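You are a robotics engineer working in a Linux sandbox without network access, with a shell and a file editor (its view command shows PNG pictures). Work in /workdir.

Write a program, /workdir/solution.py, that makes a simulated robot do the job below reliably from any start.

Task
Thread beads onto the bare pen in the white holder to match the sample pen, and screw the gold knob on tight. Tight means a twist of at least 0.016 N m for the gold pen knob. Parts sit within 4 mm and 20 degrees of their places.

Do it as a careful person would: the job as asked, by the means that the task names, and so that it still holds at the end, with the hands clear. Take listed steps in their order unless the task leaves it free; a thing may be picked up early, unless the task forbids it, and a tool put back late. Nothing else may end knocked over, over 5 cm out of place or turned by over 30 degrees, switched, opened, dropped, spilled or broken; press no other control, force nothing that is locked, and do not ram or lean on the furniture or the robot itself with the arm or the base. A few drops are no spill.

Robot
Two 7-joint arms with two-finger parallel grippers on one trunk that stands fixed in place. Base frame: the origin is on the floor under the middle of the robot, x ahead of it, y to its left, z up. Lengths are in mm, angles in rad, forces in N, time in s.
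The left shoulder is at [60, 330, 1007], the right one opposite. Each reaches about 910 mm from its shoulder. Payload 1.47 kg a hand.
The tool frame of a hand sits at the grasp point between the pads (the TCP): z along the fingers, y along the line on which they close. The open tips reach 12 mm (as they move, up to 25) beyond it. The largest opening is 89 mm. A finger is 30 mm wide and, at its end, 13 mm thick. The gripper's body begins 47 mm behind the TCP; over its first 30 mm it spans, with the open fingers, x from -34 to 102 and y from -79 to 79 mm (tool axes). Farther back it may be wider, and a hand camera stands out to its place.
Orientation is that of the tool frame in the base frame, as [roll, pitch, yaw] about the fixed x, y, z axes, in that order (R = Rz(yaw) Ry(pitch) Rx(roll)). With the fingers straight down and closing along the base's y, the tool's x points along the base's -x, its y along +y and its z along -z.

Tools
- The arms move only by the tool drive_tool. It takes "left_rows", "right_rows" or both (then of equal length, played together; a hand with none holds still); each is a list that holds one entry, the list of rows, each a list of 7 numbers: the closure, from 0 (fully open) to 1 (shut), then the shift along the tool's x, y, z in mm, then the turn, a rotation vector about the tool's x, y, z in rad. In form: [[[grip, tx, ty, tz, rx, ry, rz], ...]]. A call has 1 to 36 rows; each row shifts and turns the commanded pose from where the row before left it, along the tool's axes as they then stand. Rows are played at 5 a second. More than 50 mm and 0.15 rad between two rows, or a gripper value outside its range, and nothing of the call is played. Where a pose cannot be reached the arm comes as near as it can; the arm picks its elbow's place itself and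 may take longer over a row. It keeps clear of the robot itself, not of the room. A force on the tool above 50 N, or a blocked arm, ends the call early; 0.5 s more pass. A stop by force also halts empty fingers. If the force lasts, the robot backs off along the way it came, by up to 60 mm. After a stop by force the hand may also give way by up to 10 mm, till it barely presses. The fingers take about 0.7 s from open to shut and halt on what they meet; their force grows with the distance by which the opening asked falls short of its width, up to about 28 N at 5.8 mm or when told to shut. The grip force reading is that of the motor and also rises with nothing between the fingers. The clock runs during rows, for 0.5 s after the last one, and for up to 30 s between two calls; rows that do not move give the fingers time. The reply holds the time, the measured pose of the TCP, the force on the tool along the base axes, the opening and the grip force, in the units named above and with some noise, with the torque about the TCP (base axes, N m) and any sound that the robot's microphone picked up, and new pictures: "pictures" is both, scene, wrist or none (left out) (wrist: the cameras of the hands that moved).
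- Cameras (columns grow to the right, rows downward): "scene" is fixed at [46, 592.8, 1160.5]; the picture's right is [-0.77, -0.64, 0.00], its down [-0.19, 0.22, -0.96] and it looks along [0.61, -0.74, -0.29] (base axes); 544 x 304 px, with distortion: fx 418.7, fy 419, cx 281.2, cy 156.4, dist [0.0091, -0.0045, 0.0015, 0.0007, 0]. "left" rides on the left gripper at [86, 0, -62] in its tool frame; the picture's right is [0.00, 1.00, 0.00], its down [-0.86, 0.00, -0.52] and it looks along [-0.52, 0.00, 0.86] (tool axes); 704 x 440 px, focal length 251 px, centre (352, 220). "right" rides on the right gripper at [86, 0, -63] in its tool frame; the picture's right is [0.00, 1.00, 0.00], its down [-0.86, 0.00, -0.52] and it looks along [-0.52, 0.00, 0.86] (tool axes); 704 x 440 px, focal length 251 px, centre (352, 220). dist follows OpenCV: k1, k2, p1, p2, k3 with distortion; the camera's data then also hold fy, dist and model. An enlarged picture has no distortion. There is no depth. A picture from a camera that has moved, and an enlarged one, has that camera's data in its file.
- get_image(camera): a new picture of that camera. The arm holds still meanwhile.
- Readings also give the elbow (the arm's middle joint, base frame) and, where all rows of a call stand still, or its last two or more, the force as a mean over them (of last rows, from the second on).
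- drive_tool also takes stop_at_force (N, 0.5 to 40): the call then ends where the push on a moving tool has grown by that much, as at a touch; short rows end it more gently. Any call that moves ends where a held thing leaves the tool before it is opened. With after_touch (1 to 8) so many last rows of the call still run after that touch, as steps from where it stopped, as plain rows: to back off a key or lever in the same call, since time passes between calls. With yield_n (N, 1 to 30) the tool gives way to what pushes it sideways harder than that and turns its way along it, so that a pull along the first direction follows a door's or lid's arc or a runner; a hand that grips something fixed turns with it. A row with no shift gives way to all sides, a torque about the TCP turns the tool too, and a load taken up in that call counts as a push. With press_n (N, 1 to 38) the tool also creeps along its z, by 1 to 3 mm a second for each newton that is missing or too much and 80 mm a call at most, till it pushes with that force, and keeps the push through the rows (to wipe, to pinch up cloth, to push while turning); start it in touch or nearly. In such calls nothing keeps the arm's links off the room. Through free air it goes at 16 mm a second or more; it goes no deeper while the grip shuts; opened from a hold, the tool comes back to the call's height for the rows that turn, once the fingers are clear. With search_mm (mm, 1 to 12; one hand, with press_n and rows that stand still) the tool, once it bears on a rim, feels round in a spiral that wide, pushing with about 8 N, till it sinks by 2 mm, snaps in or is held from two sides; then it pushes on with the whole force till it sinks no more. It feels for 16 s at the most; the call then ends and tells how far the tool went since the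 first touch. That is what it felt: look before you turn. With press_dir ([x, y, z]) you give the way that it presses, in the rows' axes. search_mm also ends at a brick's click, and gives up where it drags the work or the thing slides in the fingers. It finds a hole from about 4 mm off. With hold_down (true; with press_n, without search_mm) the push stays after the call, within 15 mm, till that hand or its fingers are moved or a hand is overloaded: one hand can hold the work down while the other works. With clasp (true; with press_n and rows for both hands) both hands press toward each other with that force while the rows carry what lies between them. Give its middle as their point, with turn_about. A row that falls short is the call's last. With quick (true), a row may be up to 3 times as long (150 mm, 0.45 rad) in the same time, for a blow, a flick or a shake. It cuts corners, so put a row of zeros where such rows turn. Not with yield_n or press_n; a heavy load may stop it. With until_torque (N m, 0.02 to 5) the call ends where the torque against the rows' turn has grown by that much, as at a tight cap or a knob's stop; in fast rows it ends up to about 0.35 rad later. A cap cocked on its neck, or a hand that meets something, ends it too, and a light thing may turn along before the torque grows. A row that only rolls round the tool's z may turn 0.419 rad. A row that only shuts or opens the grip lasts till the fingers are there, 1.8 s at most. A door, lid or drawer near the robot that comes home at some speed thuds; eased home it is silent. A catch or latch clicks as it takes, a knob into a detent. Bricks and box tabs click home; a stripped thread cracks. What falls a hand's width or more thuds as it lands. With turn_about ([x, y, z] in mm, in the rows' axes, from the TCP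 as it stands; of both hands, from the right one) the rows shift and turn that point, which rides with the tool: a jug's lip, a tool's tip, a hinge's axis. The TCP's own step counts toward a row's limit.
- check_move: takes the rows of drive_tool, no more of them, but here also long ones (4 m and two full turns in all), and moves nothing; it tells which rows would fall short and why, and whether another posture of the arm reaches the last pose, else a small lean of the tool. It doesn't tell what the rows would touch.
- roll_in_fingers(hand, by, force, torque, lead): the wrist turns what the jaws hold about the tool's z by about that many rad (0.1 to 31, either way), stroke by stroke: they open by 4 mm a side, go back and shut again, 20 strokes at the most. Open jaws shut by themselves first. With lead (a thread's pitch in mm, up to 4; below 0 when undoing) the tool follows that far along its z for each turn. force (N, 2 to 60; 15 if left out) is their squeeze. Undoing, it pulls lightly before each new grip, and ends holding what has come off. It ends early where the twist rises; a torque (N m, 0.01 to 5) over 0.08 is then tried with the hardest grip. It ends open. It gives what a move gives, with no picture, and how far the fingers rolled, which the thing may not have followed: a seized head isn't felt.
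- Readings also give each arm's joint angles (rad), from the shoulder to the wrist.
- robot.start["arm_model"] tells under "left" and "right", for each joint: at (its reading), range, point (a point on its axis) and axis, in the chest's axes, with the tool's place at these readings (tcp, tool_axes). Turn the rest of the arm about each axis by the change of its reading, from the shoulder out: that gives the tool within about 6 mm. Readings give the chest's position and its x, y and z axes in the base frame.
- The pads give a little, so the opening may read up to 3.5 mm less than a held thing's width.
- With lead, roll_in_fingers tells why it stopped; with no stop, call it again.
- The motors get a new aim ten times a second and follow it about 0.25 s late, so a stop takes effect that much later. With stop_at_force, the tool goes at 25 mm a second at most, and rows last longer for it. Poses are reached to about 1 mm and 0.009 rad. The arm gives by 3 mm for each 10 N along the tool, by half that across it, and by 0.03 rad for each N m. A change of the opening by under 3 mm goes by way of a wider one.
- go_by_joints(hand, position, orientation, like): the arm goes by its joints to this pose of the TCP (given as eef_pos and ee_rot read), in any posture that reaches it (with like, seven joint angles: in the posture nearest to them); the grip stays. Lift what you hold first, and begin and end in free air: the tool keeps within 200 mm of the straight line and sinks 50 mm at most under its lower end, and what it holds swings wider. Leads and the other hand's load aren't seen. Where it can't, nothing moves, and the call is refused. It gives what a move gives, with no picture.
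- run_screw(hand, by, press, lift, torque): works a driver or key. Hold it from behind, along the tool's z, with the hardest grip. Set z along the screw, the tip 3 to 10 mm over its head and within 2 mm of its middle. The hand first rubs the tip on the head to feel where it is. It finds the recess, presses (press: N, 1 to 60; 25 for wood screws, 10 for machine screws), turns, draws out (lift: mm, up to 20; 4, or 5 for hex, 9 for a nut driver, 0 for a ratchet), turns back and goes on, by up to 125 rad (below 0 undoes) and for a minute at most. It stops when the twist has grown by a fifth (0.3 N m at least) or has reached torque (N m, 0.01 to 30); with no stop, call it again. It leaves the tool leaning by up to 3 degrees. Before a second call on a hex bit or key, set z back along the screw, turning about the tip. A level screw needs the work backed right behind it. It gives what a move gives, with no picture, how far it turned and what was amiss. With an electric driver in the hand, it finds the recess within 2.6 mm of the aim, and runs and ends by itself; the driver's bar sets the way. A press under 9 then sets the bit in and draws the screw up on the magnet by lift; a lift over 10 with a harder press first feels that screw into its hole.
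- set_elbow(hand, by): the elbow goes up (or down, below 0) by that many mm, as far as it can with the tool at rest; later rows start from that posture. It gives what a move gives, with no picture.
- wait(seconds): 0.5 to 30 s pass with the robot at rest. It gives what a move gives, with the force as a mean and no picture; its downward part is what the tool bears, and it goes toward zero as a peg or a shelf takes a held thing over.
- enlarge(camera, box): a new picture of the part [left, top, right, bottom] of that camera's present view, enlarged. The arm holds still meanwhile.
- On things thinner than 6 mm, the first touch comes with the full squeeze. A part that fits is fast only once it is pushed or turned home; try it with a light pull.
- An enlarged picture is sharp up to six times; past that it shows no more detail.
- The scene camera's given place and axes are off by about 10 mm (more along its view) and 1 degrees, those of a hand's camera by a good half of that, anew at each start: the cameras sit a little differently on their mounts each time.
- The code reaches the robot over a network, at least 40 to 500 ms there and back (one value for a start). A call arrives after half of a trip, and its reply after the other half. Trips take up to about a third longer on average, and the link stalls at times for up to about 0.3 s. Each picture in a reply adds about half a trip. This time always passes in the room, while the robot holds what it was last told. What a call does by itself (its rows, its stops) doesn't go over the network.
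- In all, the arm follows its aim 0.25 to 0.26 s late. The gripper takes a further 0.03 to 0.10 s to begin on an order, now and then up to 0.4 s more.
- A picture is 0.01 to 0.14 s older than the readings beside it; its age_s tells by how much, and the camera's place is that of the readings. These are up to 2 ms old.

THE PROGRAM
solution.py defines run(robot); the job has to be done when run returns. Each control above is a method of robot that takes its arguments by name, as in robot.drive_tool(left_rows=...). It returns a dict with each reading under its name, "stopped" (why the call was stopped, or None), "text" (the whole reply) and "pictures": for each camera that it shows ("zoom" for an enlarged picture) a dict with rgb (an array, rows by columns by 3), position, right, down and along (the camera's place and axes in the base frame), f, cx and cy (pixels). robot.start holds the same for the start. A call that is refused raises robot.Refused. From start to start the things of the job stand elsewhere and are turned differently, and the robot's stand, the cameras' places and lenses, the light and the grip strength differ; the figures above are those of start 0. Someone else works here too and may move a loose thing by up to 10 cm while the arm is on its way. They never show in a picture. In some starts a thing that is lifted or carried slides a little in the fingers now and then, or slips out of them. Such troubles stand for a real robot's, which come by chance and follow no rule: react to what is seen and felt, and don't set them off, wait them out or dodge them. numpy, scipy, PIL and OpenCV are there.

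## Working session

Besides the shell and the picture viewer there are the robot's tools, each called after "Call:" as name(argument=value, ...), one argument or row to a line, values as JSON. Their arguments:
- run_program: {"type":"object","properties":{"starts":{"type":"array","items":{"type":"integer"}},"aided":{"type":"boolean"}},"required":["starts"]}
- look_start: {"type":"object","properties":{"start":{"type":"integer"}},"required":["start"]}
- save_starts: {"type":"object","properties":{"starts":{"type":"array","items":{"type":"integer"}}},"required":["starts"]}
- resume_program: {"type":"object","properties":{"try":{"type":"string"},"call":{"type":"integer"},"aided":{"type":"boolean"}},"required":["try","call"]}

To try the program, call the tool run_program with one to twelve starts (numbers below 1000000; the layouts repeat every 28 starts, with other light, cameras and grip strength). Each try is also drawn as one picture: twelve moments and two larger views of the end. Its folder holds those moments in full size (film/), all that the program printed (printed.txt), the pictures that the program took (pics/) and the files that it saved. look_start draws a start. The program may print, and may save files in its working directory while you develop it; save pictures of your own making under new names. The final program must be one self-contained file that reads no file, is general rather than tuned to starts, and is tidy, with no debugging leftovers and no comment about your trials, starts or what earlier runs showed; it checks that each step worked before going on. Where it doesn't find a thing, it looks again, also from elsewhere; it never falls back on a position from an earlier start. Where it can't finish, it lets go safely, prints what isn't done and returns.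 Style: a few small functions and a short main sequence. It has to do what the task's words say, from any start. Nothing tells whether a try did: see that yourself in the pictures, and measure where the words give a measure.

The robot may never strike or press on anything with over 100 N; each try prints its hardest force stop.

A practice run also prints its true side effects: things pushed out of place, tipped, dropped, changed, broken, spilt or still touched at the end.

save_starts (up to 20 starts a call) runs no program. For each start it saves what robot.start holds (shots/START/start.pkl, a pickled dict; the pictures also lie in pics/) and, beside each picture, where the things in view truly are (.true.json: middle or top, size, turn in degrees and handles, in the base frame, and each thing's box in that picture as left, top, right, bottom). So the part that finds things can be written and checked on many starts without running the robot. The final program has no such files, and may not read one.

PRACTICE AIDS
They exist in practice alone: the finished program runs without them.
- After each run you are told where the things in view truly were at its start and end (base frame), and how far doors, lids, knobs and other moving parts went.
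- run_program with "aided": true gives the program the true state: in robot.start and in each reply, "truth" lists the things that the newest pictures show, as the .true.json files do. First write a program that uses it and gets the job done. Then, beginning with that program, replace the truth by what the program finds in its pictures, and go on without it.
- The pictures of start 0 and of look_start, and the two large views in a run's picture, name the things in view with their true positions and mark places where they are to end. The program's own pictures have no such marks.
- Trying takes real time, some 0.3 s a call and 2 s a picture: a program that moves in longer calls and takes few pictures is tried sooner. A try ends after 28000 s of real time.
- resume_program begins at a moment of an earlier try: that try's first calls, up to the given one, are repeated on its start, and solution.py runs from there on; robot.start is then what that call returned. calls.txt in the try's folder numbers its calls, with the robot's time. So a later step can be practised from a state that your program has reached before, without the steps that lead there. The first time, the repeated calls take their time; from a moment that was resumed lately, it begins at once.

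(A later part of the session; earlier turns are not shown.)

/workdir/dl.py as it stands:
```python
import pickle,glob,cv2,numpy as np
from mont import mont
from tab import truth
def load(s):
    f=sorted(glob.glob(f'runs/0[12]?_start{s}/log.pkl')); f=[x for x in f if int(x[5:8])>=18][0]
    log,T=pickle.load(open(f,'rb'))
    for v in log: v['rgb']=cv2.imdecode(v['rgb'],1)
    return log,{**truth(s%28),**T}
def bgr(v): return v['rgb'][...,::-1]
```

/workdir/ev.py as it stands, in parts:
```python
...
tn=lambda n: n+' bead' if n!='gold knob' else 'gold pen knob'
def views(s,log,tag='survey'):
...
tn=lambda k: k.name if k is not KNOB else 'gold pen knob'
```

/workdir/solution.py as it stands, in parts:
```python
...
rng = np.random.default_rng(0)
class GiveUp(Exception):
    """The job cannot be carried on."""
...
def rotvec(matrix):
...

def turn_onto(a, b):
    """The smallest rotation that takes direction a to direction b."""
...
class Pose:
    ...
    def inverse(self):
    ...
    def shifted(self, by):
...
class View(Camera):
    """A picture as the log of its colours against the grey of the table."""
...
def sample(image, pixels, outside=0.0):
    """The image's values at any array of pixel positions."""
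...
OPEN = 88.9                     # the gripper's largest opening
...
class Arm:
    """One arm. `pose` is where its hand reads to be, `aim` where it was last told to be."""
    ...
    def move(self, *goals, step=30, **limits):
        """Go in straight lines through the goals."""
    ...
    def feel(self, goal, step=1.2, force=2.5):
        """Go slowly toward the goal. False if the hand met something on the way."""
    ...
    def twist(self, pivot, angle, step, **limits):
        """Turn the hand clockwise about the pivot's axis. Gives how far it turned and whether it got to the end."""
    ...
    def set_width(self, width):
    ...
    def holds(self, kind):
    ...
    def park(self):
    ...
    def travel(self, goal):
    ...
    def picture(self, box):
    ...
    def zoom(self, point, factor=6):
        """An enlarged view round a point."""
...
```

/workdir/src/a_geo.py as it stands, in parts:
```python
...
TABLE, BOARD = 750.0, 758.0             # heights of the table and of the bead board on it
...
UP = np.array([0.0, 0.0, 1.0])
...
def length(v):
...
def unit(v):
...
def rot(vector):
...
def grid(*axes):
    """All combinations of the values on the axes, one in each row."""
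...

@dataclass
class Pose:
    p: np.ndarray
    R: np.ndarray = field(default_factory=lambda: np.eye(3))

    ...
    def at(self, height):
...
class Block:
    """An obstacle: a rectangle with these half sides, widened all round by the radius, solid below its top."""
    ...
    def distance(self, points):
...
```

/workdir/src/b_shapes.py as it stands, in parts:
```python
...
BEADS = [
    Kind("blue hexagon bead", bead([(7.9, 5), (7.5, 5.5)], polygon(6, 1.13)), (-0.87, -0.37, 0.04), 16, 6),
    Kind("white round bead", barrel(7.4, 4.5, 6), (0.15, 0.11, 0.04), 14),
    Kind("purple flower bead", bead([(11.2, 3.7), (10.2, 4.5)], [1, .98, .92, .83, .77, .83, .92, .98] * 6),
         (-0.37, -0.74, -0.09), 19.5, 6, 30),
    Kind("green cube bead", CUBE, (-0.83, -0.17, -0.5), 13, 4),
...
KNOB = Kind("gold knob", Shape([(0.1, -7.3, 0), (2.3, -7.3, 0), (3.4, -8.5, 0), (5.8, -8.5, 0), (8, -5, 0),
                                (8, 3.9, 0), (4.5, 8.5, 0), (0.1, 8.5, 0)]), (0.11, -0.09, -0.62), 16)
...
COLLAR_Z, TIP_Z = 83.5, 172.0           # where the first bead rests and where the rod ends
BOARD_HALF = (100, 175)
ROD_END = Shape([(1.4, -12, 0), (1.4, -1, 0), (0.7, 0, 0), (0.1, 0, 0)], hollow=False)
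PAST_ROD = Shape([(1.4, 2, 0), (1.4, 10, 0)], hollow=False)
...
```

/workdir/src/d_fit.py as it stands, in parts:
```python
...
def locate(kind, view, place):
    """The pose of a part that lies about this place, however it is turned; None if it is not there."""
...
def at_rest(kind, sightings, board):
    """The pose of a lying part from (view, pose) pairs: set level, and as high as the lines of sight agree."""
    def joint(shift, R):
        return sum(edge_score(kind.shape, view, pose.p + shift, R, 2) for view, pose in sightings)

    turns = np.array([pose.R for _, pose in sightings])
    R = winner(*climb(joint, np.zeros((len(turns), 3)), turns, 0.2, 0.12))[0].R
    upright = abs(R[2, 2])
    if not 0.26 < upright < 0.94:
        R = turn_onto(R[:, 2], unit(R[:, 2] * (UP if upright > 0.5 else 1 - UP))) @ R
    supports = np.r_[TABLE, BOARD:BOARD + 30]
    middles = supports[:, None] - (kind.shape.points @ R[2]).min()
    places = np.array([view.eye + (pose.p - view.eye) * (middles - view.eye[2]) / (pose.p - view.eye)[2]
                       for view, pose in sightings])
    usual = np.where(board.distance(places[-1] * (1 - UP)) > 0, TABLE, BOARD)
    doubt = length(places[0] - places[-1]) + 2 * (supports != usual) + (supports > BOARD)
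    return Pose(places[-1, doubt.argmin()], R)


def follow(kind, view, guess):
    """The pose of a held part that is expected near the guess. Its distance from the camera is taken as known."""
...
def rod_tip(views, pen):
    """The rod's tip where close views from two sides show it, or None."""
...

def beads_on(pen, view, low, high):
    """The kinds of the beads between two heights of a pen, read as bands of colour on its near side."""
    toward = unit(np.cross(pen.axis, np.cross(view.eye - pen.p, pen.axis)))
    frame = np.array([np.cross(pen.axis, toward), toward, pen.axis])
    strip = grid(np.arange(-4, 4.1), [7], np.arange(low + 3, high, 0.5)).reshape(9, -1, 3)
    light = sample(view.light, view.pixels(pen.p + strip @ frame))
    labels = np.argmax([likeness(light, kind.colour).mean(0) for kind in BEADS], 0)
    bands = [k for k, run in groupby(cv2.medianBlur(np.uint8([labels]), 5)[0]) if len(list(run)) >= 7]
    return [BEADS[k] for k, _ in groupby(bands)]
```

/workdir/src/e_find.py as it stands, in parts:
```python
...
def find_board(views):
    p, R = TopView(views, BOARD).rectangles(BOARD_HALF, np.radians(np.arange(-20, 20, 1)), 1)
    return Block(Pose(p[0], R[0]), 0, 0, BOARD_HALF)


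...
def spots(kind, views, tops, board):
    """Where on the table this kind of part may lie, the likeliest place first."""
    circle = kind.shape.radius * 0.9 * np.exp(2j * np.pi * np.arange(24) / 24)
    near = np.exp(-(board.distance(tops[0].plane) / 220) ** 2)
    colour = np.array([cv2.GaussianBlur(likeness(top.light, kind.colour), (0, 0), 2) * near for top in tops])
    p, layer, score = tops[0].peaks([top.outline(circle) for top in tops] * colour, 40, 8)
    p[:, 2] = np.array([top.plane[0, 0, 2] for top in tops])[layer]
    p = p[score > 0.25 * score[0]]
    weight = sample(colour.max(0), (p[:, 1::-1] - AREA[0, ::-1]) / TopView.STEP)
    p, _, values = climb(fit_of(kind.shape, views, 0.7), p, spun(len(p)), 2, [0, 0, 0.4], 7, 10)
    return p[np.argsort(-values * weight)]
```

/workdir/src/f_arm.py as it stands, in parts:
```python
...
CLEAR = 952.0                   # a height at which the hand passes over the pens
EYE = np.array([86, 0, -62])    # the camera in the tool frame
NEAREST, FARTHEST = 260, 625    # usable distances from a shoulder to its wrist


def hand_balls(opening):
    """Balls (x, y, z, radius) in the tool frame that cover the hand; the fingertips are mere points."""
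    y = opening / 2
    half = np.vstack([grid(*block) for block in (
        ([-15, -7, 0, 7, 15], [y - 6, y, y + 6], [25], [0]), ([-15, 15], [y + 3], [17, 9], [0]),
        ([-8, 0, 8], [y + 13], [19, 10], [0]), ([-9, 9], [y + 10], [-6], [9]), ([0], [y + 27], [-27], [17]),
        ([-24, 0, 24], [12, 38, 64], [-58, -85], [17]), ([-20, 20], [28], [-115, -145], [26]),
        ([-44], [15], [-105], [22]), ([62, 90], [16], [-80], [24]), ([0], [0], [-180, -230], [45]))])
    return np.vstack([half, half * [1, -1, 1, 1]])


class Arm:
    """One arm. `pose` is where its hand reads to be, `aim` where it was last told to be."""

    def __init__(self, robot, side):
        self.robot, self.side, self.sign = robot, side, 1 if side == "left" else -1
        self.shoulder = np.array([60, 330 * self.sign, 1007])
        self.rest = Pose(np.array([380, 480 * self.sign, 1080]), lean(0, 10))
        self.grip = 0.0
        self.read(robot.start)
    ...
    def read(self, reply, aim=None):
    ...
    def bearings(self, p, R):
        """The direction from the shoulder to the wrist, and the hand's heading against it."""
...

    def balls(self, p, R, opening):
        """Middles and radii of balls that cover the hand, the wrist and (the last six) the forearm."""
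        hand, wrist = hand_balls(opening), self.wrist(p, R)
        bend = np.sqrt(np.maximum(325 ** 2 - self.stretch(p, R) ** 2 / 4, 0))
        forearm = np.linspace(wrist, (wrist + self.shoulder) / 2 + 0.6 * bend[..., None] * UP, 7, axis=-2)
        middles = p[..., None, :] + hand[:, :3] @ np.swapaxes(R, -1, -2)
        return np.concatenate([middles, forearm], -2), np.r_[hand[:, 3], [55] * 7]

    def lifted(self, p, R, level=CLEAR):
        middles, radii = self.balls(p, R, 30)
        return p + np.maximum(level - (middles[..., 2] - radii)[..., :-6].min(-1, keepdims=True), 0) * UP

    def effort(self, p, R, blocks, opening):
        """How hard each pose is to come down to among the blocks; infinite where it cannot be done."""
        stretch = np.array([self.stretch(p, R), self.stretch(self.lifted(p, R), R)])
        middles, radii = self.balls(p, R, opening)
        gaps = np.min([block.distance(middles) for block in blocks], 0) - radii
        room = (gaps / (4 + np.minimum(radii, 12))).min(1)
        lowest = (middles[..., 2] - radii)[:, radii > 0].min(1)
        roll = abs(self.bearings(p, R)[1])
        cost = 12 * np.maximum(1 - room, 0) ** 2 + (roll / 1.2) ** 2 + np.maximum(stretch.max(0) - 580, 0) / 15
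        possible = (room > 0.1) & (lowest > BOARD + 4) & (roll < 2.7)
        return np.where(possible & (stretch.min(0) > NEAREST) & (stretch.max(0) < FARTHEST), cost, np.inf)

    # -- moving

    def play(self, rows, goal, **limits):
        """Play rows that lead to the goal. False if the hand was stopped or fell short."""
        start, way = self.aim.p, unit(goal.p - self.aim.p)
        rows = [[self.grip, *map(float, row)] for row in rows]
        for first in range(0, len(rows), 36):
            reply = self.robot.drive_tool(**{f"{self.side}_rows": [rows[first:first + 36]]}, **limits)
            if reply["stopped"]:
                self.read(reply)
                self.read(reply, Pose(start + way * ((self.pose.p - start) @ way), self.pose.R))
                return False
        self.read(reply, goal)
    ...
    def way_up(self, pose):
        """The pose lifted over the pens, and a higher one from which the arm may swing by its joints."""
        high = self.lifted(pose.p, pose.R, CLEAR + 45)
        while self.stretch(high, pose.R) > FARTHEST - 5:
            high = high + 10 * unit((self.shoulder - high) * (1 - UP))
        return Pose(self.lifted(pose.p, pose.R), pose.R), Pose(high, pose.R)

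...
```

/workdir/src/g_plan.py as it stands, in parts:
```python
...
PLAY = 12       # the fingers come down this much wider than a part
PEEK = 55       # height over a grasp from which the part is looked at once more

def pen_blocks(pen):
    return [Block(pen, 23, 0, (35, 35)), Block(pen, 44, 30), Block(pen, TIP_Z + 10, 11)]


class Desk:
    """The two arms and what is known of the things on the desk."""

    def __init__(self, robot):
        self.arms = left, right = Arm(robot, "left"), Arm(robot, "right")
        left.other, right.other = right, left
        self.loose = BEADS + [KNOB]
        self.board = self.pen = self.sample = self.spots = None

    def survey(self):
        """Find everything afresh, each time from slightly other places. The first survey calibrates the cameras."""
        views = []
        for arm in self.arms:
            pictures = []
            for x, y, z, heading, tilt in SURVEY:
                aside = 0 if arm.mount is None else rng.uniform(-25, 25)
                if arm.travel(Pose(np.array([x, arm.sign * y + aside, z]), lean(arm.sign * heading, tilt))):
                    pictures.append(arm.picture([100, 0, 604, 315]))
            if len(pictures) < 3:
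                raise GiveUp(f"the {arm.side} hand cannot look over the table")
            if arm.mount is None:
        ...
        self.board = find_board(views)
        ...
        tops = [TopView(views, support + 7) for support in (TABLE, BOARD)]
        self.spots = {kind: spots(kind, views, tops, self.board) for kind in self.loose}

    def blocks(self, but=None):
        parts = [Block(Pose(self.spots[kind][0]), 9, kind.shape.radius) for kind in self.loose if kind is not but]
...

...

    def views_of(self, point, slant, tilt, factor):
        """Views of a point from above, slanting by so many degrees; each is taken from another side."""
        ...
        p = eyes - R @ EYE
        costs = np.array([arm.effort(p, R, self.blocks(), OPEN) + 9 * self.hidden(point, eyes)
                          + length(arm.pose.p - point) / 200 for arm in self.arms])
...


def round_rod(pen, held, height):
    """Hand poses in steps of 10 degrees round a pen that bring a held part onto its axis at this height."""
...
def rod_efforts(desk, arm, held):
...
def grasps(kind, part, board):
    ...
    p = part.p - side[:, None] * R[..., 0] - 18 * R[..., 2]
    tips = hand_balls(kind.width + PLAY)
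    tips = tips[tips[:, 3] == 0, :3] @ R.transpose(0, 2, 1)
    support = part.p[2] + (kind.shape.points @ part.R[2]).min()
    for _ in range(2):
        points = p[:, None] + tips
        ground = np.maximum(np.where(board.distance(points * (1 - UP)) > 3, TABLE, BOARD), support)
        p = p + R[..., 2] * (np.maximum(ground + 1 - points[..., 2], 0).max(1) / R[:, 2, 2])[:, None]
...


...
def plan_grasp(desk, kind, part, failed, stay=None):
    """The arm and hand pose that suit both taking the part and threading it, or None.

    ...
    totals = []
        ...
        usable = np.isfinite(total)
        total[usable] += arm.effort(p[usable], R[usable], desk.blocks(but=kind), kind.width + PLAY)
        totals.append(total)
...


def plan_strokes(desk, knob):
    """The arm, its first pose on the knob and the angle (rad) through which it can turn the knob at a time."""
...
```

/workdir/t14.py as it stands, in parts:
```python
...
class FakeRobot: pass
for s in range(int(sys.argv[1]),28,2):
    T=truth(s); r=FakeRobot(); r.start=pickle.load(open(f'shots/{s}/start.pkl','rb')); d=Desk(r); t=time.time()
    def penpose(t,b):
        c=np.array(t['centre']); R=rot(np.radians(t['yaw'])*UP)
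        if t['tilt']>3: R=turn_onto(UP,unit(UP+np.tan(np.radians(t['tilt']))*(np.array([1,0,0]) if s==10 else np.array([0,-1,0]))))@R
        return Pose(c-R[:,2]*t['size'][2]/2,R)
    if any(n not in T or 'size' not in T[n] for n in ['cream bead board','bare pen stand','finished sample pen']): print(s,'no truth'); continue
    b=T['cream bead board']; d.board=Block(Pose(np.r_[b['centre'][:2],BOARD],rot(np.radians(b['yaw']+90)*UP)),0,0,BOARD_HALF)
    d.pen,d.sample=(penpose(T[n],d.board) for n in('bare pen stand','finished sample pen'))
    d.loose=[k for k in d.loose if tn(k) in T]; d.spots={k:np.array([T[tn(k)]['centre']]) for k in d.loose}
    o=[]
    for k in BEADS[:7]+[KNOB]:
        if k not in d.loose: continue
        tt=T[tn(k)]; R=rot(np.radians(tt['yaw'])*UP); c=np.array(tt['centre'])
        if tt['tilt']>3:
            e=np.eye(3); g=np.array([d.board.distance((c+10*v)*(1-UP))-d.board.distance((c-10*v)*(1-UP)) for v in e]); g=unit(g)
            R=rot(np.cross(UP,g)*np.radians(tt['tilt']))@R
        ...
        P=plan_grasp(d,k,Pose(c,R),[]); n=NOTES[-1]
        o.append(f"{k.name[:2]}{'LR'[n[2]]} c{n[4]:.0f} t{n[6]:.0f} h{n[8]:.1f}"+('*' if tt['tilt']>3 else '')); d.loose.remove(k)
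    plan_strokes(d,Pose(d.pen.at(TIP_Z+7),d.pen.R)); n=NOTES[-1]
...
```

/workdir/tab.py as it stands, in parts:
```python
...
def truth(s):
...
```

View /workdir/pics/m1.png

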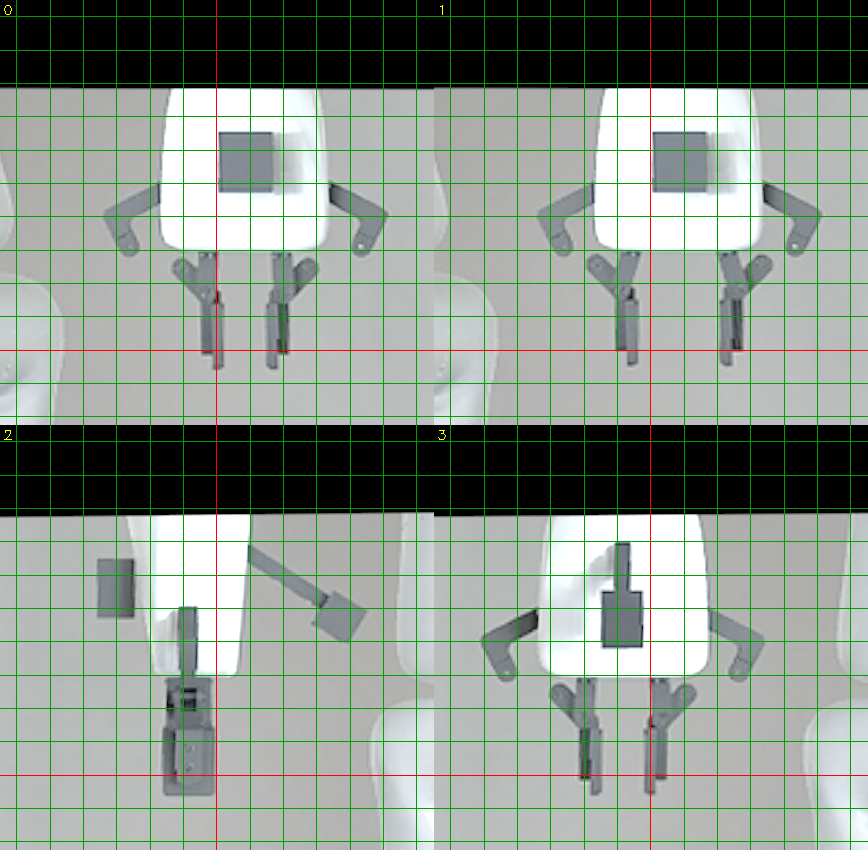

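```bash
cd /workdir && python - <<'EOF'
s=open('src/a_geo.py').read()
a=s.index('\n\n@dataclass\nclass Block')
s=s[:a]+'''

def box_distance(points, low, high):
    return length(np.maximum(np.maximum(low - points, points - high), 0))

'''
open('src/a_geo.py','w').write(s)

s=open('src/d_fit.py').read()
s=s.replace("board.distance(places[-1] * (1 - UP)) > 0","off_board(board, places[-1]) > 0")
open('src/d_fit.py','w').write(s)
s=open('src/e_find.py').read()
s=s.replace("    return Block(Pose(p[0], R[0]), 0, 0, BOARD_HALF)\n","    return Pose(p[0], R[0])\n").replace("board.distance(tops[0].plane)","off_board(board, tops[0].plane)")
open('src/e_find.py','w').write(s)
s=open('src/b_shapes.py').read()
s=s.replace("BOARD_HALF = (100, 175)\n","")
s=s.rstrip()+'''
BOARD_HALF = np.array([100, 175])


def off_board(board, points, rim=0):
    """How far outside the board's outline, less a rim, the points lie."""
    return box_distance(((points - board.p) @ board.R)[..., :2], rim - BOARD_HALF, BOARD_HALF - rim)


def pen_balls(pen):
    """Balls (x, y, z, radius) that cover a pen and its holder, whichever side its thumb screw is on."""
    balls = np.vstack([grid(*[np.linspace(-31, 31, 7)] * 2, [19], [6]), [0, 0, 30, 24],
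                       grid([-26, 26], [0], [33], [7]), grid([0], [-26, 26], [33], [7]),
                       grid([0], [0], range(50, 84, 6), [7]), grid([0], [0], range(92, 178, 7), [12])])
    return np.c_[pen.p + balls[:, :3] @ pen.R.T, balls[:, 3]]

'''
open('src/b_shapes.py','w').write(s)

s=open('src/f_arm.py').read()
a=s.index('def hand_balls'); b=s.index('class Arm')
s=s[:a]+'''def hand_boxes(opening):
    """Low and high corners of boxes that cover the hand's +y half: pad, finger, links, knuckle, body, camera."""
    y = opening / 2
    return np.array([[[-15, y - 6, -15], [15, y + 6, 25]], [[-8, y, -15], [8, y + 13, 19]],
                     [[-14, y, -45], [14, y + 31, -15]], [[-7, 0, -87], [7, 86, -43]],
                     [[-28, 0, -90], [28, 50, -46]], [[-38, 0, -200], [38, 50, -90]],
                     [[-57, 0, -120], [0, 17, -80]], [[0, 0, -125], [108, 13, -65]]])


def box_points(boxes, count=2):
    """Points of both halves of these boxes of the hand; `count` of them along each edge in x."""
    half = np.vstack([grid(np.linspace(*box[:, 0], count), box[:, 1], box[:, 2]) for box in boxes])
    return np.vstack([half, half * [1, -1, 1]])


'''+s[b:]
a=s.index('    def balls'); b=s.index('    # -- moving')
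s=s[:a]+'''    def lifted(self, p, R, level=CLEAR):
        lowest = np.minimum(p[..., 2] + (R[..., 2, :] @ box_points(hand_boxes(30)).T).min(-1), self.wrist(p, R)[..., 2] - LIMB)
        return p + np.maximum(level - lowest, 0)[..., None] * UP

    def room(self, p, R, balls, opening):
        """The least gap between the balls and the hand or forearm, as a share of the gap that is wished for."""
        local = (balls[:, :3] - p[:, None]) @ R
        local[..., 1] = abs(local[..., 1])
        gaps = [(box_distance(local, *box) - balls[:, 3]) / (4 if box[1, 2] > 0 else 10) for box in hand_boxes(opening)]
        wrist = self.wrist(p, R)
        bend = np.sqrt(np.maximum(325 ** 2 - self.stretch(p, R) ** 2 / 4, 0))
        elbow = (wrist + self.shoulder) / 2 + 0.6 * bend[:, None] * UP
        gaps += [(length(balls[:, :3] - point[:, None]) - balls[:, 3] - LIMB) / 20
                 for point in (p - 230 * R[..., 2], *np.linspace(wrist, elbow, 7))]
        return np.min(gaps, (0, 2))

    def effort(self, p, R, balls, opening):
        """How hard each pose is to come down to among the balls; infinite where it cannot be done."""
        stretch = np.array([self.stretch(p, R), self.stretch(self.lifted(p, R), R)])
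        roll = abs(self.bearings(p, R)[1])
        lowest = p[:, 2] + (R[:, 2] @ box_points(hand_boxes(opening)[2:]).T).min(1)
        within = (stretch.min(0) > NEAREST) & (stretch.max(0) < FARTHEST) & (roll < 2.7) & (lowest > BOARD + 10)
        room = np.zeros(len(p))
        room[within] = self.room(p[within], R[within], balls, opening)
        cost = 20 * np.maximum(1 - room, 0) ** 2 + (roll / 1.2) ** 2 + (np.maximum(stretch.max(0) - 570, 0) / 25) ** 2
        return np.where(room > 0.25, cost, np.inf)

'''+s[b:]
s=s.replace("NEAREST, FARTHEST = 260, 625    # usable distances from a shoulder to its wrist","NEAREST, FARTHEST = 260, 638    # usable distances from a shoulder to its wrist\nLIMB = 55                       # radius of wrist and forearm")
s=s.replace("FARTHEST - 5:","FARTHEST - 18:")
open('src/f_arm.py','w').write(s)

s=open('src/g_plan.py').read()
a=s.index('def pen_blocks'); b=s.index('class Desk')
s=s[:a]+s[b:]
a=s.index('    def blocks'); b=s.index('    def views_of')
s=s[:a]+'''    def obstacles(self, but=None):
        parts = [[*self.spots[kind][0], kind.shape.radius + 1] for kind in self.loose if kind is not but]
        return np.vstack([pen_balls(self.pen), pen_balls(self.sample), *parts])

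    def hidden(self, point, eyes):
        """For each eye: whether a pen stands between it and the point."""
        offs = np.array([pen.at(z) - point for pen in (self.pen, self.sample) for z in range(30, 190, 10)])
        offs = offs[length(offs[:, :2]) > 40]
        return length(np.cross(unit(eyes - point)[:, None], offs)).min(1) < 20

'''+s[b:]
s=s.replace("self.blocks()","self.obstacles()").replace("desk.blocks(","desk.obstacles(").replace("pen_blocks(","pen_balls(")
s=s.replace('''    tips = hand_balls(kind.width + PLAY)
    tips = tips[tips[:, 3] == 0, :3] @ R.transpose(0, 2, 1)
''','''    tips = box_points(hand_boxes(kind.width + PLAY)[:2], 5) @ R.transpose(0, 2, 1)
''').replace("board.distance(points * (1 - UP)) > 3","off_board(board, points) > 2.5")
open('src/g_plan.py','w').write(s)
s=open('t14.py').read()
s=s.replace("Block(Pose(np.r_[b['centre'][:2],BOARD],rot(np.radians(b['yaw']+90)*UP)),0,0,BOARD_HALF)","Pose(np.r_[b['centre'][:2],BOARD],rot(np.radians(b['yaw']+90)*UP))")
s=s.replace("d.board.distance((c+10*v)*(1-UP))-d.board.distance((c-10*v)*(1-UP))","off_board(d.board,c+10*v)-off_board(d.board,c-10*v)")
s=s.replace("T=truth(s);","T=truth(s)\n    for q in S:\n        if q%28==s: T=load(q)[1]\n   ")
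s=s.replace("   \n","").replace("    r=FakeRobot()","    r=FakeRobot()")
open('t14.py','w').write(s)
EOF
(python t14.py 0 > o0.txt 2>&1 & python t14.py 1 > o1.txt 2>&1; wait); sort -n o0.txt o1.txt | awk '{print}' | grep -E "inf|c[23][0-9]|c1[7-9]|no truth|rror|File" | cut -c1-200
```

```text
4 [669.   4.] blL c7 t15 h3.6|whR c6 t15 h4.0|puL c11 t15 h2.6|grL c6 t15 h4.0|reL cinf t-20 h-3.6|yeL c11 t15 h2.6|piL c6 t15 h4.3|goL c2 t20 h5.1 Sl c12 100 t20 2s
5 [777.  43.] blL c11 t35 h2.7|whL c9 t35 h3.3|puL c16 t30 h1.7|grL c7 t35 h3.9|reL c7 t35 h3.9|yeL c16 t30 h1.7|piL c7 t35 h4.0|goL c6 t30 h4.6 Sl c18 80 t45 2s
9 no truth
10 [710.  20.] blL c13 t45 h2.4|whL c10 t45 h3.1|puL c19 t40 h1.2|grL c8 t45 h3.8|reL c8 t45 h3.8|yeL c19 t40 h1.2|piL c7 t45 h4.0|goL c8 t45 h4.0 Sl c21 70 t45 2s
14 [607.  34.] blR c7 t15 h3.6|whL c8 t5 h3.7|puL c8 t0 h3.5|grL c2 t0 h5.5|reL cinf t-20 h-3.6|yeL c8 t0 h3.5|piL c2 t5 h5.4|goR c1 t10 h5.7 Sl c6 140 t0 4s
15 [ 609. -311.] blR c5 t0 h4.5|whL cinf t20 h-24.4*|puR c15 t30 h1.7|grR c6 t20 h4.0|reR c6 t15 h4.0|yeR c7 t0 h3.5|piR c1 t0 h6.0|goR c0 t5 h6.2 Sr c5 140 t0 4s
19 [792.  24.] blL c13 t40 h2.5|whL c10 t40 h3.2|puL c17 t35 h1.5|grL c8 t40 h3.8|reL c8 t40 h3.8|yeL c17 t35 h1.5|piL c7 t40 h4.0|goL c7 t45 h4.0 Sl c20 70 t45 2s
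20 [726. -91.] blR c13 t45 h2.4|whR c17 t10 h4.0|puL c17 t35 h1.5|grL c8 t40 h3.8|reL c18 t45 h3.8|yeR c12 t15 h2.6|piL c7 t40 h4.0|goR c2 t20 h5.4 Sr c13 90 t25 2s
21 [813.  21.] blL c14 t45 h2.4|whL c11 t45 h3.1*|puL c19 t40 h1.2|grL c8 t45 h3.8|reL c8 t45 h3.8|yeL cinf t-20 h-8.8|piL c8 t45 h4.0|goL c8 t45 h4.0 Sl c22 60 t45 2s
22 [771. -37.] blR c11 t30 h2.9|whR c9 t35 h3.3|puL c27 t30 h1.7|grR c8 t40 h3.8|reR c7 t35 h3.9|yeR c16 t30 h1.7|piL c7 t45 h4.0|goR c5 t30 h4.6 Sr c18 70 t40 2s
25 [ 552. -236.] blR c4 t0 h4.5|whR c5 t15 h4.0|puL c17 t25 h1.9*|grL c7 t30 h4.0|reR c1 t0 h5.5|yeR c8 t15 h3.4*|piR c2 t0 h6.0|goR c0 t10 h6.4 Sr c5 140 t0 3s
```

```bash
cd /workdir && cat > t16.py <<'EOF'
from ev import *
for s,n in ((49,'yellow star bead'),(15,'white round bead'),(50,'purple flower bead')):
    log,T=load(s); t=T[n]; c=np.array(t['centre']); b=T['cream bead board']; B=Pose(np.r_[b['centre'][:2],BOARD],rot(np.radians(b['yaw']+90)*UP))
    print(s,t,'off',off_board(B,c),'local',(c-B.p)@B.R,T['bare pen stand']['centre'],T['finished sample pen']['centre'])
    print('   near',[(m[:10],u['centre']) for m,u in T.items() if 'centre' in u and m!=n and length(np.array(u['centre'])[:2]-c[:2])<45])
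    k=[k for k in BEADS if k.name==n][0]; W=views(s,log)
    sg=[(v,locate(k,v,c)) for v in W(n)]
    if sg:
        P=at_rest(k,sg,B); print('   ',P.p,P.axis,len(sg))
EOF
python t16.py
```

```text
49 {'name': 'yellow star bead', 'centre': [600.0, 20.0, 754.0], 'size': [22.0, 21.0, 9.0], 'yaw': 49.0, 'tilt': 0, 'foot_top_z': [750.0, 759.0]} off 10.0 local [-110.  -15.   -4.] [813.0, 21.0, 844.0] [762.0, -95.0, 849.0]
   near [('gold pen k', [638.0, 15.0, 766.0])]
    [598.17  19.66 754.5 ] [-0. -0. -1.] 2
15 {'name': 'white round bead', 'centre': [508.0, -184.0, 757.0], 'size': [14.0, 14.0, 12.0], 'yaw': 25.0, 'tilt': 64, 'foot_top_z': [747.0, 767.0]} off 7.0 local [-107. -117.   -1.] [609.0, -311.0, 836.0] [667.0, -197.0, 849.0]
   near []
    [ 508.18 -183.13  757.43] [-0.86 -0.07  0.5 ] 2
50 {'name': 'purple flower bead', 'centre': [592.0, 133.0, 754.0], 'size': [19.0, 22.0, 9.0], 'yaw': 32.0, 'tilt': 0, 'foot_top_z': [750.0, 759.0]} off 18.0 local [-118.  148.   -4.] [771.0, -37.0, 844.0] [762.0, -145.0, 849.0]
   near [('blue hexag', [622.0, 123.0, 763.0])]
    [592.13 131.91 754.5 ] [0. 0. 1.] 2
```

```bash
cd /workdir && python - <<'EOF'
s=open('src/b_shapes.py').read()
s=s.replace('''def pen_balls(pen):
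    """Balls (x, y, z, radius) that cover a pen and its holder, whichever side its thumb screw is on."""''','''def pen_balls(pen, filled=TIP_Z + 10):
    """Balls (x, y, z, radius) that cover a pen with beads up to a height, and its holder with the thumb screw."""''')
s=s.replace("grid([0], [0], range(50, 84, 6), [7]), grid([0], [0], range(92, 178, 7), [12])])","grid([0], [0], range(50, 84, 6), [7]), grid([0], [0], np.arange(92, filled, 7), [12]),\n                       grid([0], [0], np.arange(TIP_Z - 2, filled, -5), [3])])")
open('src/b_shapes.py','w').write(s)
s=open('src/g_plan.py').read()
s=s.replace("pen_balls(self.pen), ","pen_balls(self.pen, stack_top(self.threaded)), ").replace("        self.loose = BEADS + [KNOB]\n","        self.threaded = []\n")
s=s.replace("self.board) for kind in self.loose}","self.board) for kind in BEADS + [KNOB] if kind not in self.threaded}")
s=s.replace("parts = [[*self.spots[kind][0], kind.shape.radius + 1] for kind in self.loose if kind is not but]","parts = [[*places[0], kind.shape.radius + 1] for kind, places in self.spots.items() if kind is not but]")
s=s.replace("off_board(board, points) > 2.5","off_board(board, points) > 1.5")
s=s.replace("class Desk:",'''def stack_top(beads):
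    return COLLAR_Z + sum(kind.shape.height for kind in beads)


class Desk:''')
open('src/g_plan.py','w').write(s)
s=open('t14.py').read()
s=s.replace("d.loose=[k for k in d.loose if tn(k) in T]; d.spots={k:np.array([T[tn(k)]['centre']]) for k in d.loose}","d.spots={k:np.array([T[tn(k)]['centre']]) for k in BEADS+[KNOB] if tn(k) in T}").replace("not in d.loose","not in d.spots").replace("d.loose.remove(k)","d.spots.pop(k); d.threaded.append(k)")
open('t14.py','w').write(s)
EOF
cat > src/h_task.py <<'EOF'

# ---------------------------------------------------------------- the job

GAP = 8             # between a held part and the rod's tip before threading
PITCH = 0.7         # of the knob's thread
NUDGES = [0, 1.5, -1.5, 3, -3]      # where the hole is tried next, along the camera's heading


def read_sample(desk):
    """The beads of the sample pen from the bottom up; they have to fill the rod."""
    for _ in range(2):
        for view in islice(desk.views_of(desk.sample.at(110), 45, 50, 2.5), 4):
            order = beads_on(desk.sample, view, TIP_Z - 12)
            note('order', [k.name for k in order])
            if len(set(order)) == len(order) and 3 < TIP_Z - stack_top(order) < 12:
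                return order
        desk.survey()
    raise GiveUp("the sample pen could not be read")


def find(desk, kind):
    """A close view of a loose part and its pose in that view."""
    for count in (1, 3, 5, 8):
        if count > 1:
            desk.survey()
        for place in desk.spots[kind][:count]:
            for view in islice(desk.views_of(place, 25, 35, 6), 1):
                if pose := locate(kind, view, place):
                    desk.spots[kind] = pose.p[None]
                    return view, pose
    raise GiveUp(f"the {kind.name} was not found")


def try_grasp(desk, kind, failed):
    """One try at taking a part. Gives the arm and the part's pose in its hand, or None."""
    sightings = [find(desk, kind)]
    part = at_rest(kind, sightings, desk.board)
    plan = plan_grasp(desk, kind, part, failed)
    for _ in range(3):
        if not plan:
            raise GiveUp(f"no hand can take the {kind.name}")
        arm, grasp = plan
        failed.append(grasp)
        arm.set_width(kind.width + 30)
        if not arm.travel(grasp.shifted(PEEK * UP)):
            return None
        view = arm.zoom(part.p)
        if not (pose := locate(kind, view, part.p)):
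            return None
        part = at_rest(kind, sightings + [(view, pose)], desk.board)
        plan = plan_grasp(desk, kind, part, failed[:-1], stay=arm)
        if plan and plan[0] is arm and length(rotvec(plan[1].R @ grasp.R.T)) < 0.3:
            return close_on(arm, plan[1], kind, part)
    return None


def close_on(arm, grasp, kind, part):
    """Come down on a part and grip it. Gives the arm and the part's pose in its hand, or None."""
    arm.set_width(kind.width + PLAY)
    arm.move(grasp.shifted(PEEK * UP), grasp.shifted(25 * UP))
    if not arm.feel(grasp.shifted(3 * UP), step=3):
        return None
    if not arm.feel(grasp):
        arm.move(arm.aim.shifted(0.7 * UP))
    arm.set_width(kind.width - 5)
    held = arm.pose.inverse() @ part
    if kind is not KNOB and held.axis[2] > 0:
        held.R = held.R @ rot([np.pi, 0, 0])
    arm.taken_at = arm.aim
    arm.move(arm.aim.shifted(25 * UP), step=12)
    if not arm.holds(kind):
        arm.taken_at = None
        return None
    return arm, Pose(held.p * [1, 0, 1], held.R)


def pick(desk, kind):
    failed = []
    for _ in range(6):
        if taken := try_grasp(desk, kind, failed):
            return taken
    raise GiveUp(f"the {kind.name} could not be picked up")


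def find_tip(desk, arm, kind, held):
    """Carry the part over the bare pen and set the pen's place by its tip. False if the part is lost on the way."""
    for attempt in range(4):
        p, R = round_rod(desk.pen, held, TIP_Z + 25)
        i = np.argmin(rod_efforts(desk, arm, held) + attempt * rng.random(len(p)))
        over = Pose(arm.lifted(p[i], R[i]), R[i])
        views = []
        for go, side in ((arm.travel, -35), (arm.move, 35)):
            if go(over.shifted(side * over.R[:, 1])) and arm.holds(kind):
                views.append(arm.zoom(desk.pen.at(TIP_Z)))
            else:
                break
        if not arm.holds(kind):
            return False
        if len(views) == 2 and (tip := rod_tip(views, desk.pen)) is not None:
            desk.pen = desk.pen.shifted(tip - desk.pen.at(TIP_Z))
            return arm.move(over)
        if attempt % 2 == 0:
            desk.survey()
    raise GiveUp("the tip of the bare pen was not found")


def on_axis(arm, pen, held, height):
    """The hand pose nearest to its present one that has the held part upright on the pen's axis."""
    R = turn_onto(arm.aim.R @ held.axis, pen.axis) @ arm.aim.R
    return Pose(pen.at(height) - R @ held.p, R)


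def line_ups(desk, kind):
    """Bring a part right over the rod's tip, again and again until the caller is content.

    Yields the arm and the hand pose at which the part's lower end is level with the tip."""
    level = TIP_Z + kind.shape.height / 2
    for _ in range(4):
        arm, held = pick(desk, kind)
        for nudge in NUDGES:
            if nudge <= 0 and not find_tip(desk, arm, kind, held):
                break
            arm.move(on_axis(arm, desk.pen, held, level + GAP))
            if not arm.holds(kind):
                break
            view = arm.zoom((arm.pose @ held).p, 5)
            seen = arm.pose.inverse() @ follow(kind, view, arm.pose @ held)
            note('held', held.p, held.axis, 'seen', seen.p, seen.axis)
            start = on_axis(arm, desk.pen, seen, level)
            start = start.shifted(nudge * np.cross(desk.pen.axis, start.R[:, 1]))
            arm.move(start.shifted(4 * desk.pen.axis))
            yield arm, start
            if arm.taken_at is None:
                break
            arm.move(start.shifted(GAP * desk.pen.axis), step=5)
        put_back(arm)
    raise GiveUp(f"the {kind.name} could not be put on the rod")


def release(arm, kind, pen):
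    """Let go of a part on the rod and draw the hand up along the pen."""
    arm.set_width(kind.width + PLAY)
    arm.taken_at = None
    arm.move(arm.aim.shifted((max(TIP_Z - (arm.aim.p - pen.p) @ pen.axis, 0) + 50) * pen.axis), step=15)


def put_back(arm):
    """Set down whatever the hand holds where it was taken."""
    if arm.taken_at and arm.width > OPEN * (1 - arm.grip) + 1.5 and arm.travel(arm.taken_at.shifted(25 * UP)):
        arm.feel(arm.taken_at.shifted(UP), step=2)
        arm.set_width(arm.width + PLAY)
    arm.taken_at = None


def carries(desk, beads):
    """Whether the bare pen shows just these beads."""
    views = islice(desk.views_of(desk.pen.at(110), 45, 50, 2.5), 3)
    return any(beads_on(desk.pen, view, stack_top(beads) - 2) == beads for view in views)


def thread_bead(desk, kind):
    beads, axis = desk.threaded + [kind], desk.pen.axis
    depth = min(kind.shape.height + 15, TIP_Z - stack_top(desk.threaded) - 4)
    for arm, start in line_ups(desk, kind):
        arm.feel(start.shifted(-depth * axis), force=2)
        note('depth', (start.p - arm.pose.p) @ axis, depth)
        if arm.holds(kind) and (start.p - arm.pose.p) @ axis < 7:
            continue
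        release(arm, kind, desk.pen)
        if carries(desk, beads):
            break
    desk.threaded.append(kind)
    del desk.spots[kind]


def start_knob(desk):
    """Set the knob on the rod and turn it till a light pull no longer lifts it. Gives its pose."""
    axis = desk.pen.axis
    for arm, start in line_ups(desk, KNOB):
        knob = Pose(desk.pen.at(TIP_Z + KNOB.shape.height / 2 - 1.5), desk.pen.R)
        if arm.feel(start.shifted(-6 * axis), step=0.6, force=2):
            continue
        note('knob depth', (start.p - arm.pose.p) @ axis)
        seated = arm.aim
        arm.twist(knob, 0.35, 0.05)
        if not arm.feel(arm.aim.shifted(4 * axis), step=0.5, force=3) and arm.holds(KNOB):
            arm.move(arm.aim.shifted(((seated.p - arm.aim.p) @ axis + 0.7) * axis))
            release(arm, KNOB, desk.pen)
            return knob
        arm.move(arm.aim.shifted(4 * axis))
        arm.twist(knob, -0.35, 0.1)


def tighten_knob(desk, knob):
    """Turn the knob stroke by stroke, pressing the holder down, until the twist rises and stays."""
    arm, first, sweep = plan_strokes(desk, knob)
    arm.set_width(KNOB.width + PLAY)
    if not (arm.travel(first.shifted(25 * knob.axis)) and arm.feel(first, step=3)):
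        raise GiveUp("the knob could not be reached")
    turned = 0
    while turned < 60:
        here = first.shifted(-PITCH * turned / (2 * np.pi) * knob.axis)
        arm.move(here)
        arm.set_width(KNOB.width - 5)
        if not arm.holds(KNOB):
            raise GiveUp("the knob is not on the rod")
        arm.move(here.shifted(-1.2 * knob.axis))
        angle, free = arm.twist(knob, sweep, 0.1, until_torque=0.025)
        note('stroke', turned, angle, free)
        if not free and angle < sweep - 0.6:
            more, free = arm.twist(knob, 0.55, 0.02, until_torque=0.04)
            angle += more
            note('  more', more, free)
            if not free:
                return release(arm, KNOB, desk.pen)
        turned += angle
        arm.set_width(KNOB.width + PLAY)
        arm.twist(knob, -angle, 0.14)
    raise GiveUp("the knob did not come tight")


def run(robot):
    desk = Desk(robot)
    left_to_do = "threading the beads and screwing the knob on"
    try:
        desk.survey()
        for kind in read_sample(desk):
            thread_bead(desk, kind)
        left_to_do = "screwing the knob on"
        tighten_knob(desk, start_knob(desk))
    except (GiveUp, robot.Refused) as reason:
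        print(f"Not done: {left_to_do} ({reason}).")
    for arm in desk.arms:
        put_back(arm)
        if arm.grip > 0.6:
            arm.set_width(arm.width + PLAY)
        arm.park()
EOF
python - <<'EOF'
s=open('/workdir/src/d_fit.py').read()
s=s.replace('def beads_on(pen, view, low, high):\n    """The kinds of the beads between two heights of a pen,','def beads_on(pen, view, top):\n    """The kinds of the beads on a pen from the bottom up to a height,').replace("np.arange(low + 3, high, 0.5)","np.arange(COLLAR_Z + 3, top, 0.5)")
open('/workdir/src/d_fit.py','w').write(s)
EOF
cat > dev/debug.py <<'EOF'


# ======== development hooks
import pickle, time, traceback
np.set_printoptions(precision=2, suppress=True, linewidth=200)
_LOG, _F, _S = [], open('debug.txt', 'w'), dict(t=0, truth={}, n=0)
def _fmt(x): return f'{x:.2f}' if isinstance(x, float) else str(x)
def note(*a): print(f"[{_S['n']} {_S['t']:.0f}s]", *map(_fmt, a), file=_F, flush=True)
class _Robot:
    def __init__(s, r): s.r, s.start, s.Refused = r, r.start, r.Refused
    def __getattr__(s, name):
        def call(**k):
            try: r = getattr(s.r, name)(**k)
            except s.Refused as e: note('REFUSED', name, str(e)[:200], k if name == 'go_by_joints' else ''); raise
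            _S['n'] += 1; _S['t'] = r.get('time_s', _S['t'])
            for t in r.get('truth') or []:
                if 'size' in t: _S['truth'][t['name']] = t
            extra = [l for l in r['text'].split('\n') if any(w in l for w in ('sound', 'heard', 'short', 'microphone'))]
            if name == 'drive_tool':
                side = 'left' if 'left_rows' in k else 'right'; _S['last'] = r
                if r['stopped']: note('   stopped', str(r['stopped'])[:70], np.array(r[side + '_force']), np.array(r[side + '_moment']))
            if extra: note('   text', extra)
            return r
        return call
def _keep(v): return dict(png=v.png, eye=v.eye, axes=v.axes, f=v.f, centre=v.centre, grey=v.grey, n=v.n)
_vi = View.__init__
def _init(s, picture, mount=np.zeros(7), grey=np.zeros(3)):
    _vi(s, picture, mount, grey); s.grey = grey; s.n = _S['n']; s.rgb = picture['rgb']
View.__init__ = _init
View.png = property(lambda s: cv2.imencode('.png', s.rgb)[1])
def _plain(x):
    if isinstance(x, View): return _keep(x)
    if isinstance(x, Pose): return ('pose', x.p, x.R)
    if isinstance(x, Kind): return x.name
    if isinstance(x, (list, tuple)): return [_plain(y) for y in x]
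    return x
def _show(x):
    if isinstance(x, Pose): return f'{x.p} ax{x.axis}'
    if isinstance(x, (list, tuple)): return ' '.join(_show(y) for y in x)
    if isinstance(x, Kind): return x.name[:3]
    return _fmt(x)
def _wrap(name, keep=True):
    f = globals()[name]
    def g(*a):
        r = f(*a); tr = ''
        key = 'bare pen stand' if name == 'rod_tip' else a[0].name.replace('gold', 'gold pen') if isinstance(a[0], Kind) else None
        if key in _S['truth']: t = _S['truth'][key]; tr = f"TRUE {t['centre']} tilt {t['tilt']}"
        note('  ' + name, '->', _show(r), tr)
        if keep: _LOG.append((name, _plain(a), _plain(r), _S['truth'].get(key)))
        return r
    globals()[name] = g
for _n in ('locate', 'follow', 'rod_tip', 'beads_on'): _wrap(_n)
for _n in ('at_rest', 'find_pens', 'find_board'): _wrap(_n, False)
_sw = Arm.set_width
def _set_width(s, w):
    _sw(s, w)
    if w < 16.1: note('   width', s.side, w, '->', s.width, _S['last'][s.side + '_gripper_force'], np.array(_S['last'][s.side + '_force']), 'at', s.pose.p)
Arm.set_width = _set_width
_sv = Desk.survey
def _survey(s):
    note('SURVEY'); _sv(s); note('  spots', {k.name[:3]: p[0].round().tolist() for k, p in s.spots.items()}, [a.mount for a in s.arms])
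Desk.survey = _survey
_run = run
def run(robot):
    try: _run(_Robot(robot))
    except Exception: note(traceback.format_exc()); print(traceback.format_exc()[-600:])
    note('END'); pickle.dump(_LOG, open('log.pkl', 'wb'))
EOF
cat > mk.sh <<'EOF'
cat src/*.py dev/debug.py > solution.py; python -m py_compile solution.py && python -m pyflakes solution.py 2>/dev/null
EOF
sh mk.sh
```

```text
(no output)
```

Call:
run_program(
  starts=[1,3,12],
  aided=true,
)

```text
start 1: the program ran to its end; ended at 817 s after 463 calls; force stops 0; side effects: none; picture: runs/021_start1/film.png
truly, at the start (base frame, mm): bare pen stand middle [613.0, -194.0, 844.0], turned -5.0 degrees; blue hexagon bead middle [587.0, -37.0, 763.0], turned -47.0 degrees; white round bead middle [664.0, -289.0, 756.0], turned 151.0 degrees; purple flower bead middle [616.0, 218.0, 754.0], turned -97.0 degrees; green cube bead middle [740.0, 194.0, 756.0], turned -54.0 degrees; red barrel bead middle [758.0, 32.0, 764.0], turned 159.0 degrees; yellow star bead middle [765.0, -18.0, 762.0], turned -12.0 degrees; pink round bead middle [591.0, 155.0, 757.0], turned -128.0 degrees; gold pen knob middle [732.0, -104.0, 766.0], turned 120.0 degrees; black round bead middle [617.0, 22.0, 765.0], turned -68.0 degrees; orange cube bead middle [677.0, -29.0, 764.0], turned 24.0 degrees; cream bead board middle [674.0, -82.0, 754.0], turned -91.0 degrees; finished sample pen middle [724.0, -213.0, 849.0], turned -91.0 degrees
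truly, at the end (base frame, mm): bare pen stand middle [614.0, -195.0, 844.0], turned -11.0 degrees; blue hexagon bead middle [615.0, -194.0, 847.0], turned -85.0 degrees; white round bead middle [615.0, -194.0, 859.0], turned 158.0 degrees; purple flower bead middle [614.0, -195.0, 869.0], turned 165.0 degrees; green cube bead middle [614.0, -194.0, 880.0], turned -58.0 degrees; red barrel bead middle [614.0, -194.0, 893.0], turned 132.0 degrees; yellow star bead middle [613.0, -195.0, 904.0], turned -29.0 degrees; pink round bead middle [614.0, -194.0, 915.0], turned -154.0 degrees; gold pen knob middle [614.0, -195.0, 932.0], turned 128.0 degrees
truly, parts that move: top left drawer slides from 0 (shut) to 360 (open) mm: 0 at the start, 0 to 0 on the way, 0 at the end; middle left drawer slides from 0 (shut) to 360 (open) mm: 0 at the start, 0 to 0 on the way, 0 at the end

start 3: the program ran to its end; ended at 145 s after 81 calls; force stops 0; side effects: none; picture: runs/021_start3/film.png
truly, at the start (base frame, mm): bare pen stand middle [524.0, -125.0, 844.0], turned 103.0 degrees; blue hexagon bead middle [637.0, -83.0, 763.0], turned 154.0 degrees; white round bead middle [671.0, -23.0, 764.0], turned 31.0 degrees; purple flower bead middle [554.0, 148.0, 754.0], turned 47.0 degrees; green cube bead middle [499.0, 187.0, 756.0], turned -124.0 degrees; red barrel bead middle [511.0, -45.0, 764.0], turned -141.0 degrees; yellow star bead middle [478.0, -52.0, 762.0], turned -106.0 degrees; pink round bead middle [503.0, 229.0, 757.0], turned 169.0 degrees; gold pen knob middle [529.0, -243.0, 766.0], turned 161.0 degrees; black round bead middle [511.0, 21.0, 765.0], turned -64.0 degrees; orange cube bead middle [574.0, -26.0, 764.0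], turned 28.0 degrees; cream bead board middle [575.0, -79.0, 754.0], turned -87.0 degrees; finished sample pen middle [634.0, -206.0, 849.0], turned -87.0 degrees; swatch card middle [750.0, 173.0, 751.0], turned -86.0 degrees
truly, at the end (base frame, mm): bare pen stand middle [524.0, -125.0, 844.0], turned 103.0 degrees; blue hexagon bead middle [524.0, -124.0, 847.0], turned 158.0 degrees; white round bead middle [671.0, -23.0, 764.0], turned 31.0 degrees; purple flower bead middle [554.0, 148.0, 754.0], turned 47.0 degrees; green cube bead middle [499.0, 187.0, 756.0], turned -124.0 degrees; red barrel bead middle [511.0, -45.0, 764.0], turned -141.0 degrees; yellow star bead middle [478.0, -52.0, 762.0], turned -106.0 degrees; pink round bead middle [503.0, 229.0, 757.0], turned 169.0 degrees; gold pen knob middle [529.0, -243.0, 766.0], turned 161.0 degrees
truly, parts that move: top left drawer slides from 0 (shut) to 360 (open) mm: 0 at the start, 0 to 0 on the way, 0 at the end
Not done: threading the beads and screwing the knob on (no hand can take the white round bead).

start 12: the program ran to its end; ended at 142 s after 64 calls; force stops 0; side effects: none; picture: runs/021_start12/film.png
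truly, at the start (base frame, mm): bare pen stand middle [615.0, -85.0, 844.0], turned 130.0 degrees; blue hexagon bead middle [577.0, -4.0, 763.0], turned 141.0 degrees; white round bead middle [759.0, 16.0, 764.0], turned -135.0 degrees; purple flower bead middle [569.0, 168.0, 754.0], turned -164.0 degrees; green cube bead middle [650.0, 72.0, 764.0], turned -144.0 degrees; red barrel bead middle [648.0, 28.0, 764.0], turned 145.0 degrees; yellow star bead middle [568.0, -203.0, 762.0], turned 96.0 degrees; pink round bead middle [696.0, 201.0, 757.0], turned -170.0 degrees; gold pen knob middle [731.0, -101.0, 766.0], turned 14.0 degrees; black round bead middle [601.0, 38.0, 765.0], turned -67.0 degrees; orange cube bead middle [662.0, -12.0, 764.0], turned 25.0 degrees; finished sample pen middle [712.0, -195.0, 849.0], turned -90.0 degrees; cream bead board middle [660.0, -65.0, 754.0], turned -90.0 degrees
truly, at the end (base frame, mm): bare pen stand middle [615.0, -85.0, 844.0], turned 130.0 degrees; blue hexagon bead middle [615.0, -85.0, 847.0], turned 109.0 degrees; white round bead middle [759.0, 16.0, 764.0], turned -135.0 degrees; purple flower bead middle [569.0, 168.0, 754.0], turned -164.0 degrees; green cube bead middle [650.0, 72.0, 764.0], turned -144.0 degrees; red barrel bead middle [648.0, 28.0, 764.0], turned 145.0 degrees; yellow star bead middle [568.0, -203.0, 762.0], turned 96.0 degrees; pink round bead middle [696.0, 201.0, 757.0], turned -170.0 degrees; gold pen knob middle [731.0, -101.0, 766.0], turned 14.0 degrees
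truly, parts that move: top left drawer slides from 0 (shut) to 360 (open) mm: 0 at the start, 0 to 0 on the way, 0 at the end
Not done: threading the beads and screwing the knob on (no hand can take the white round bead).
```

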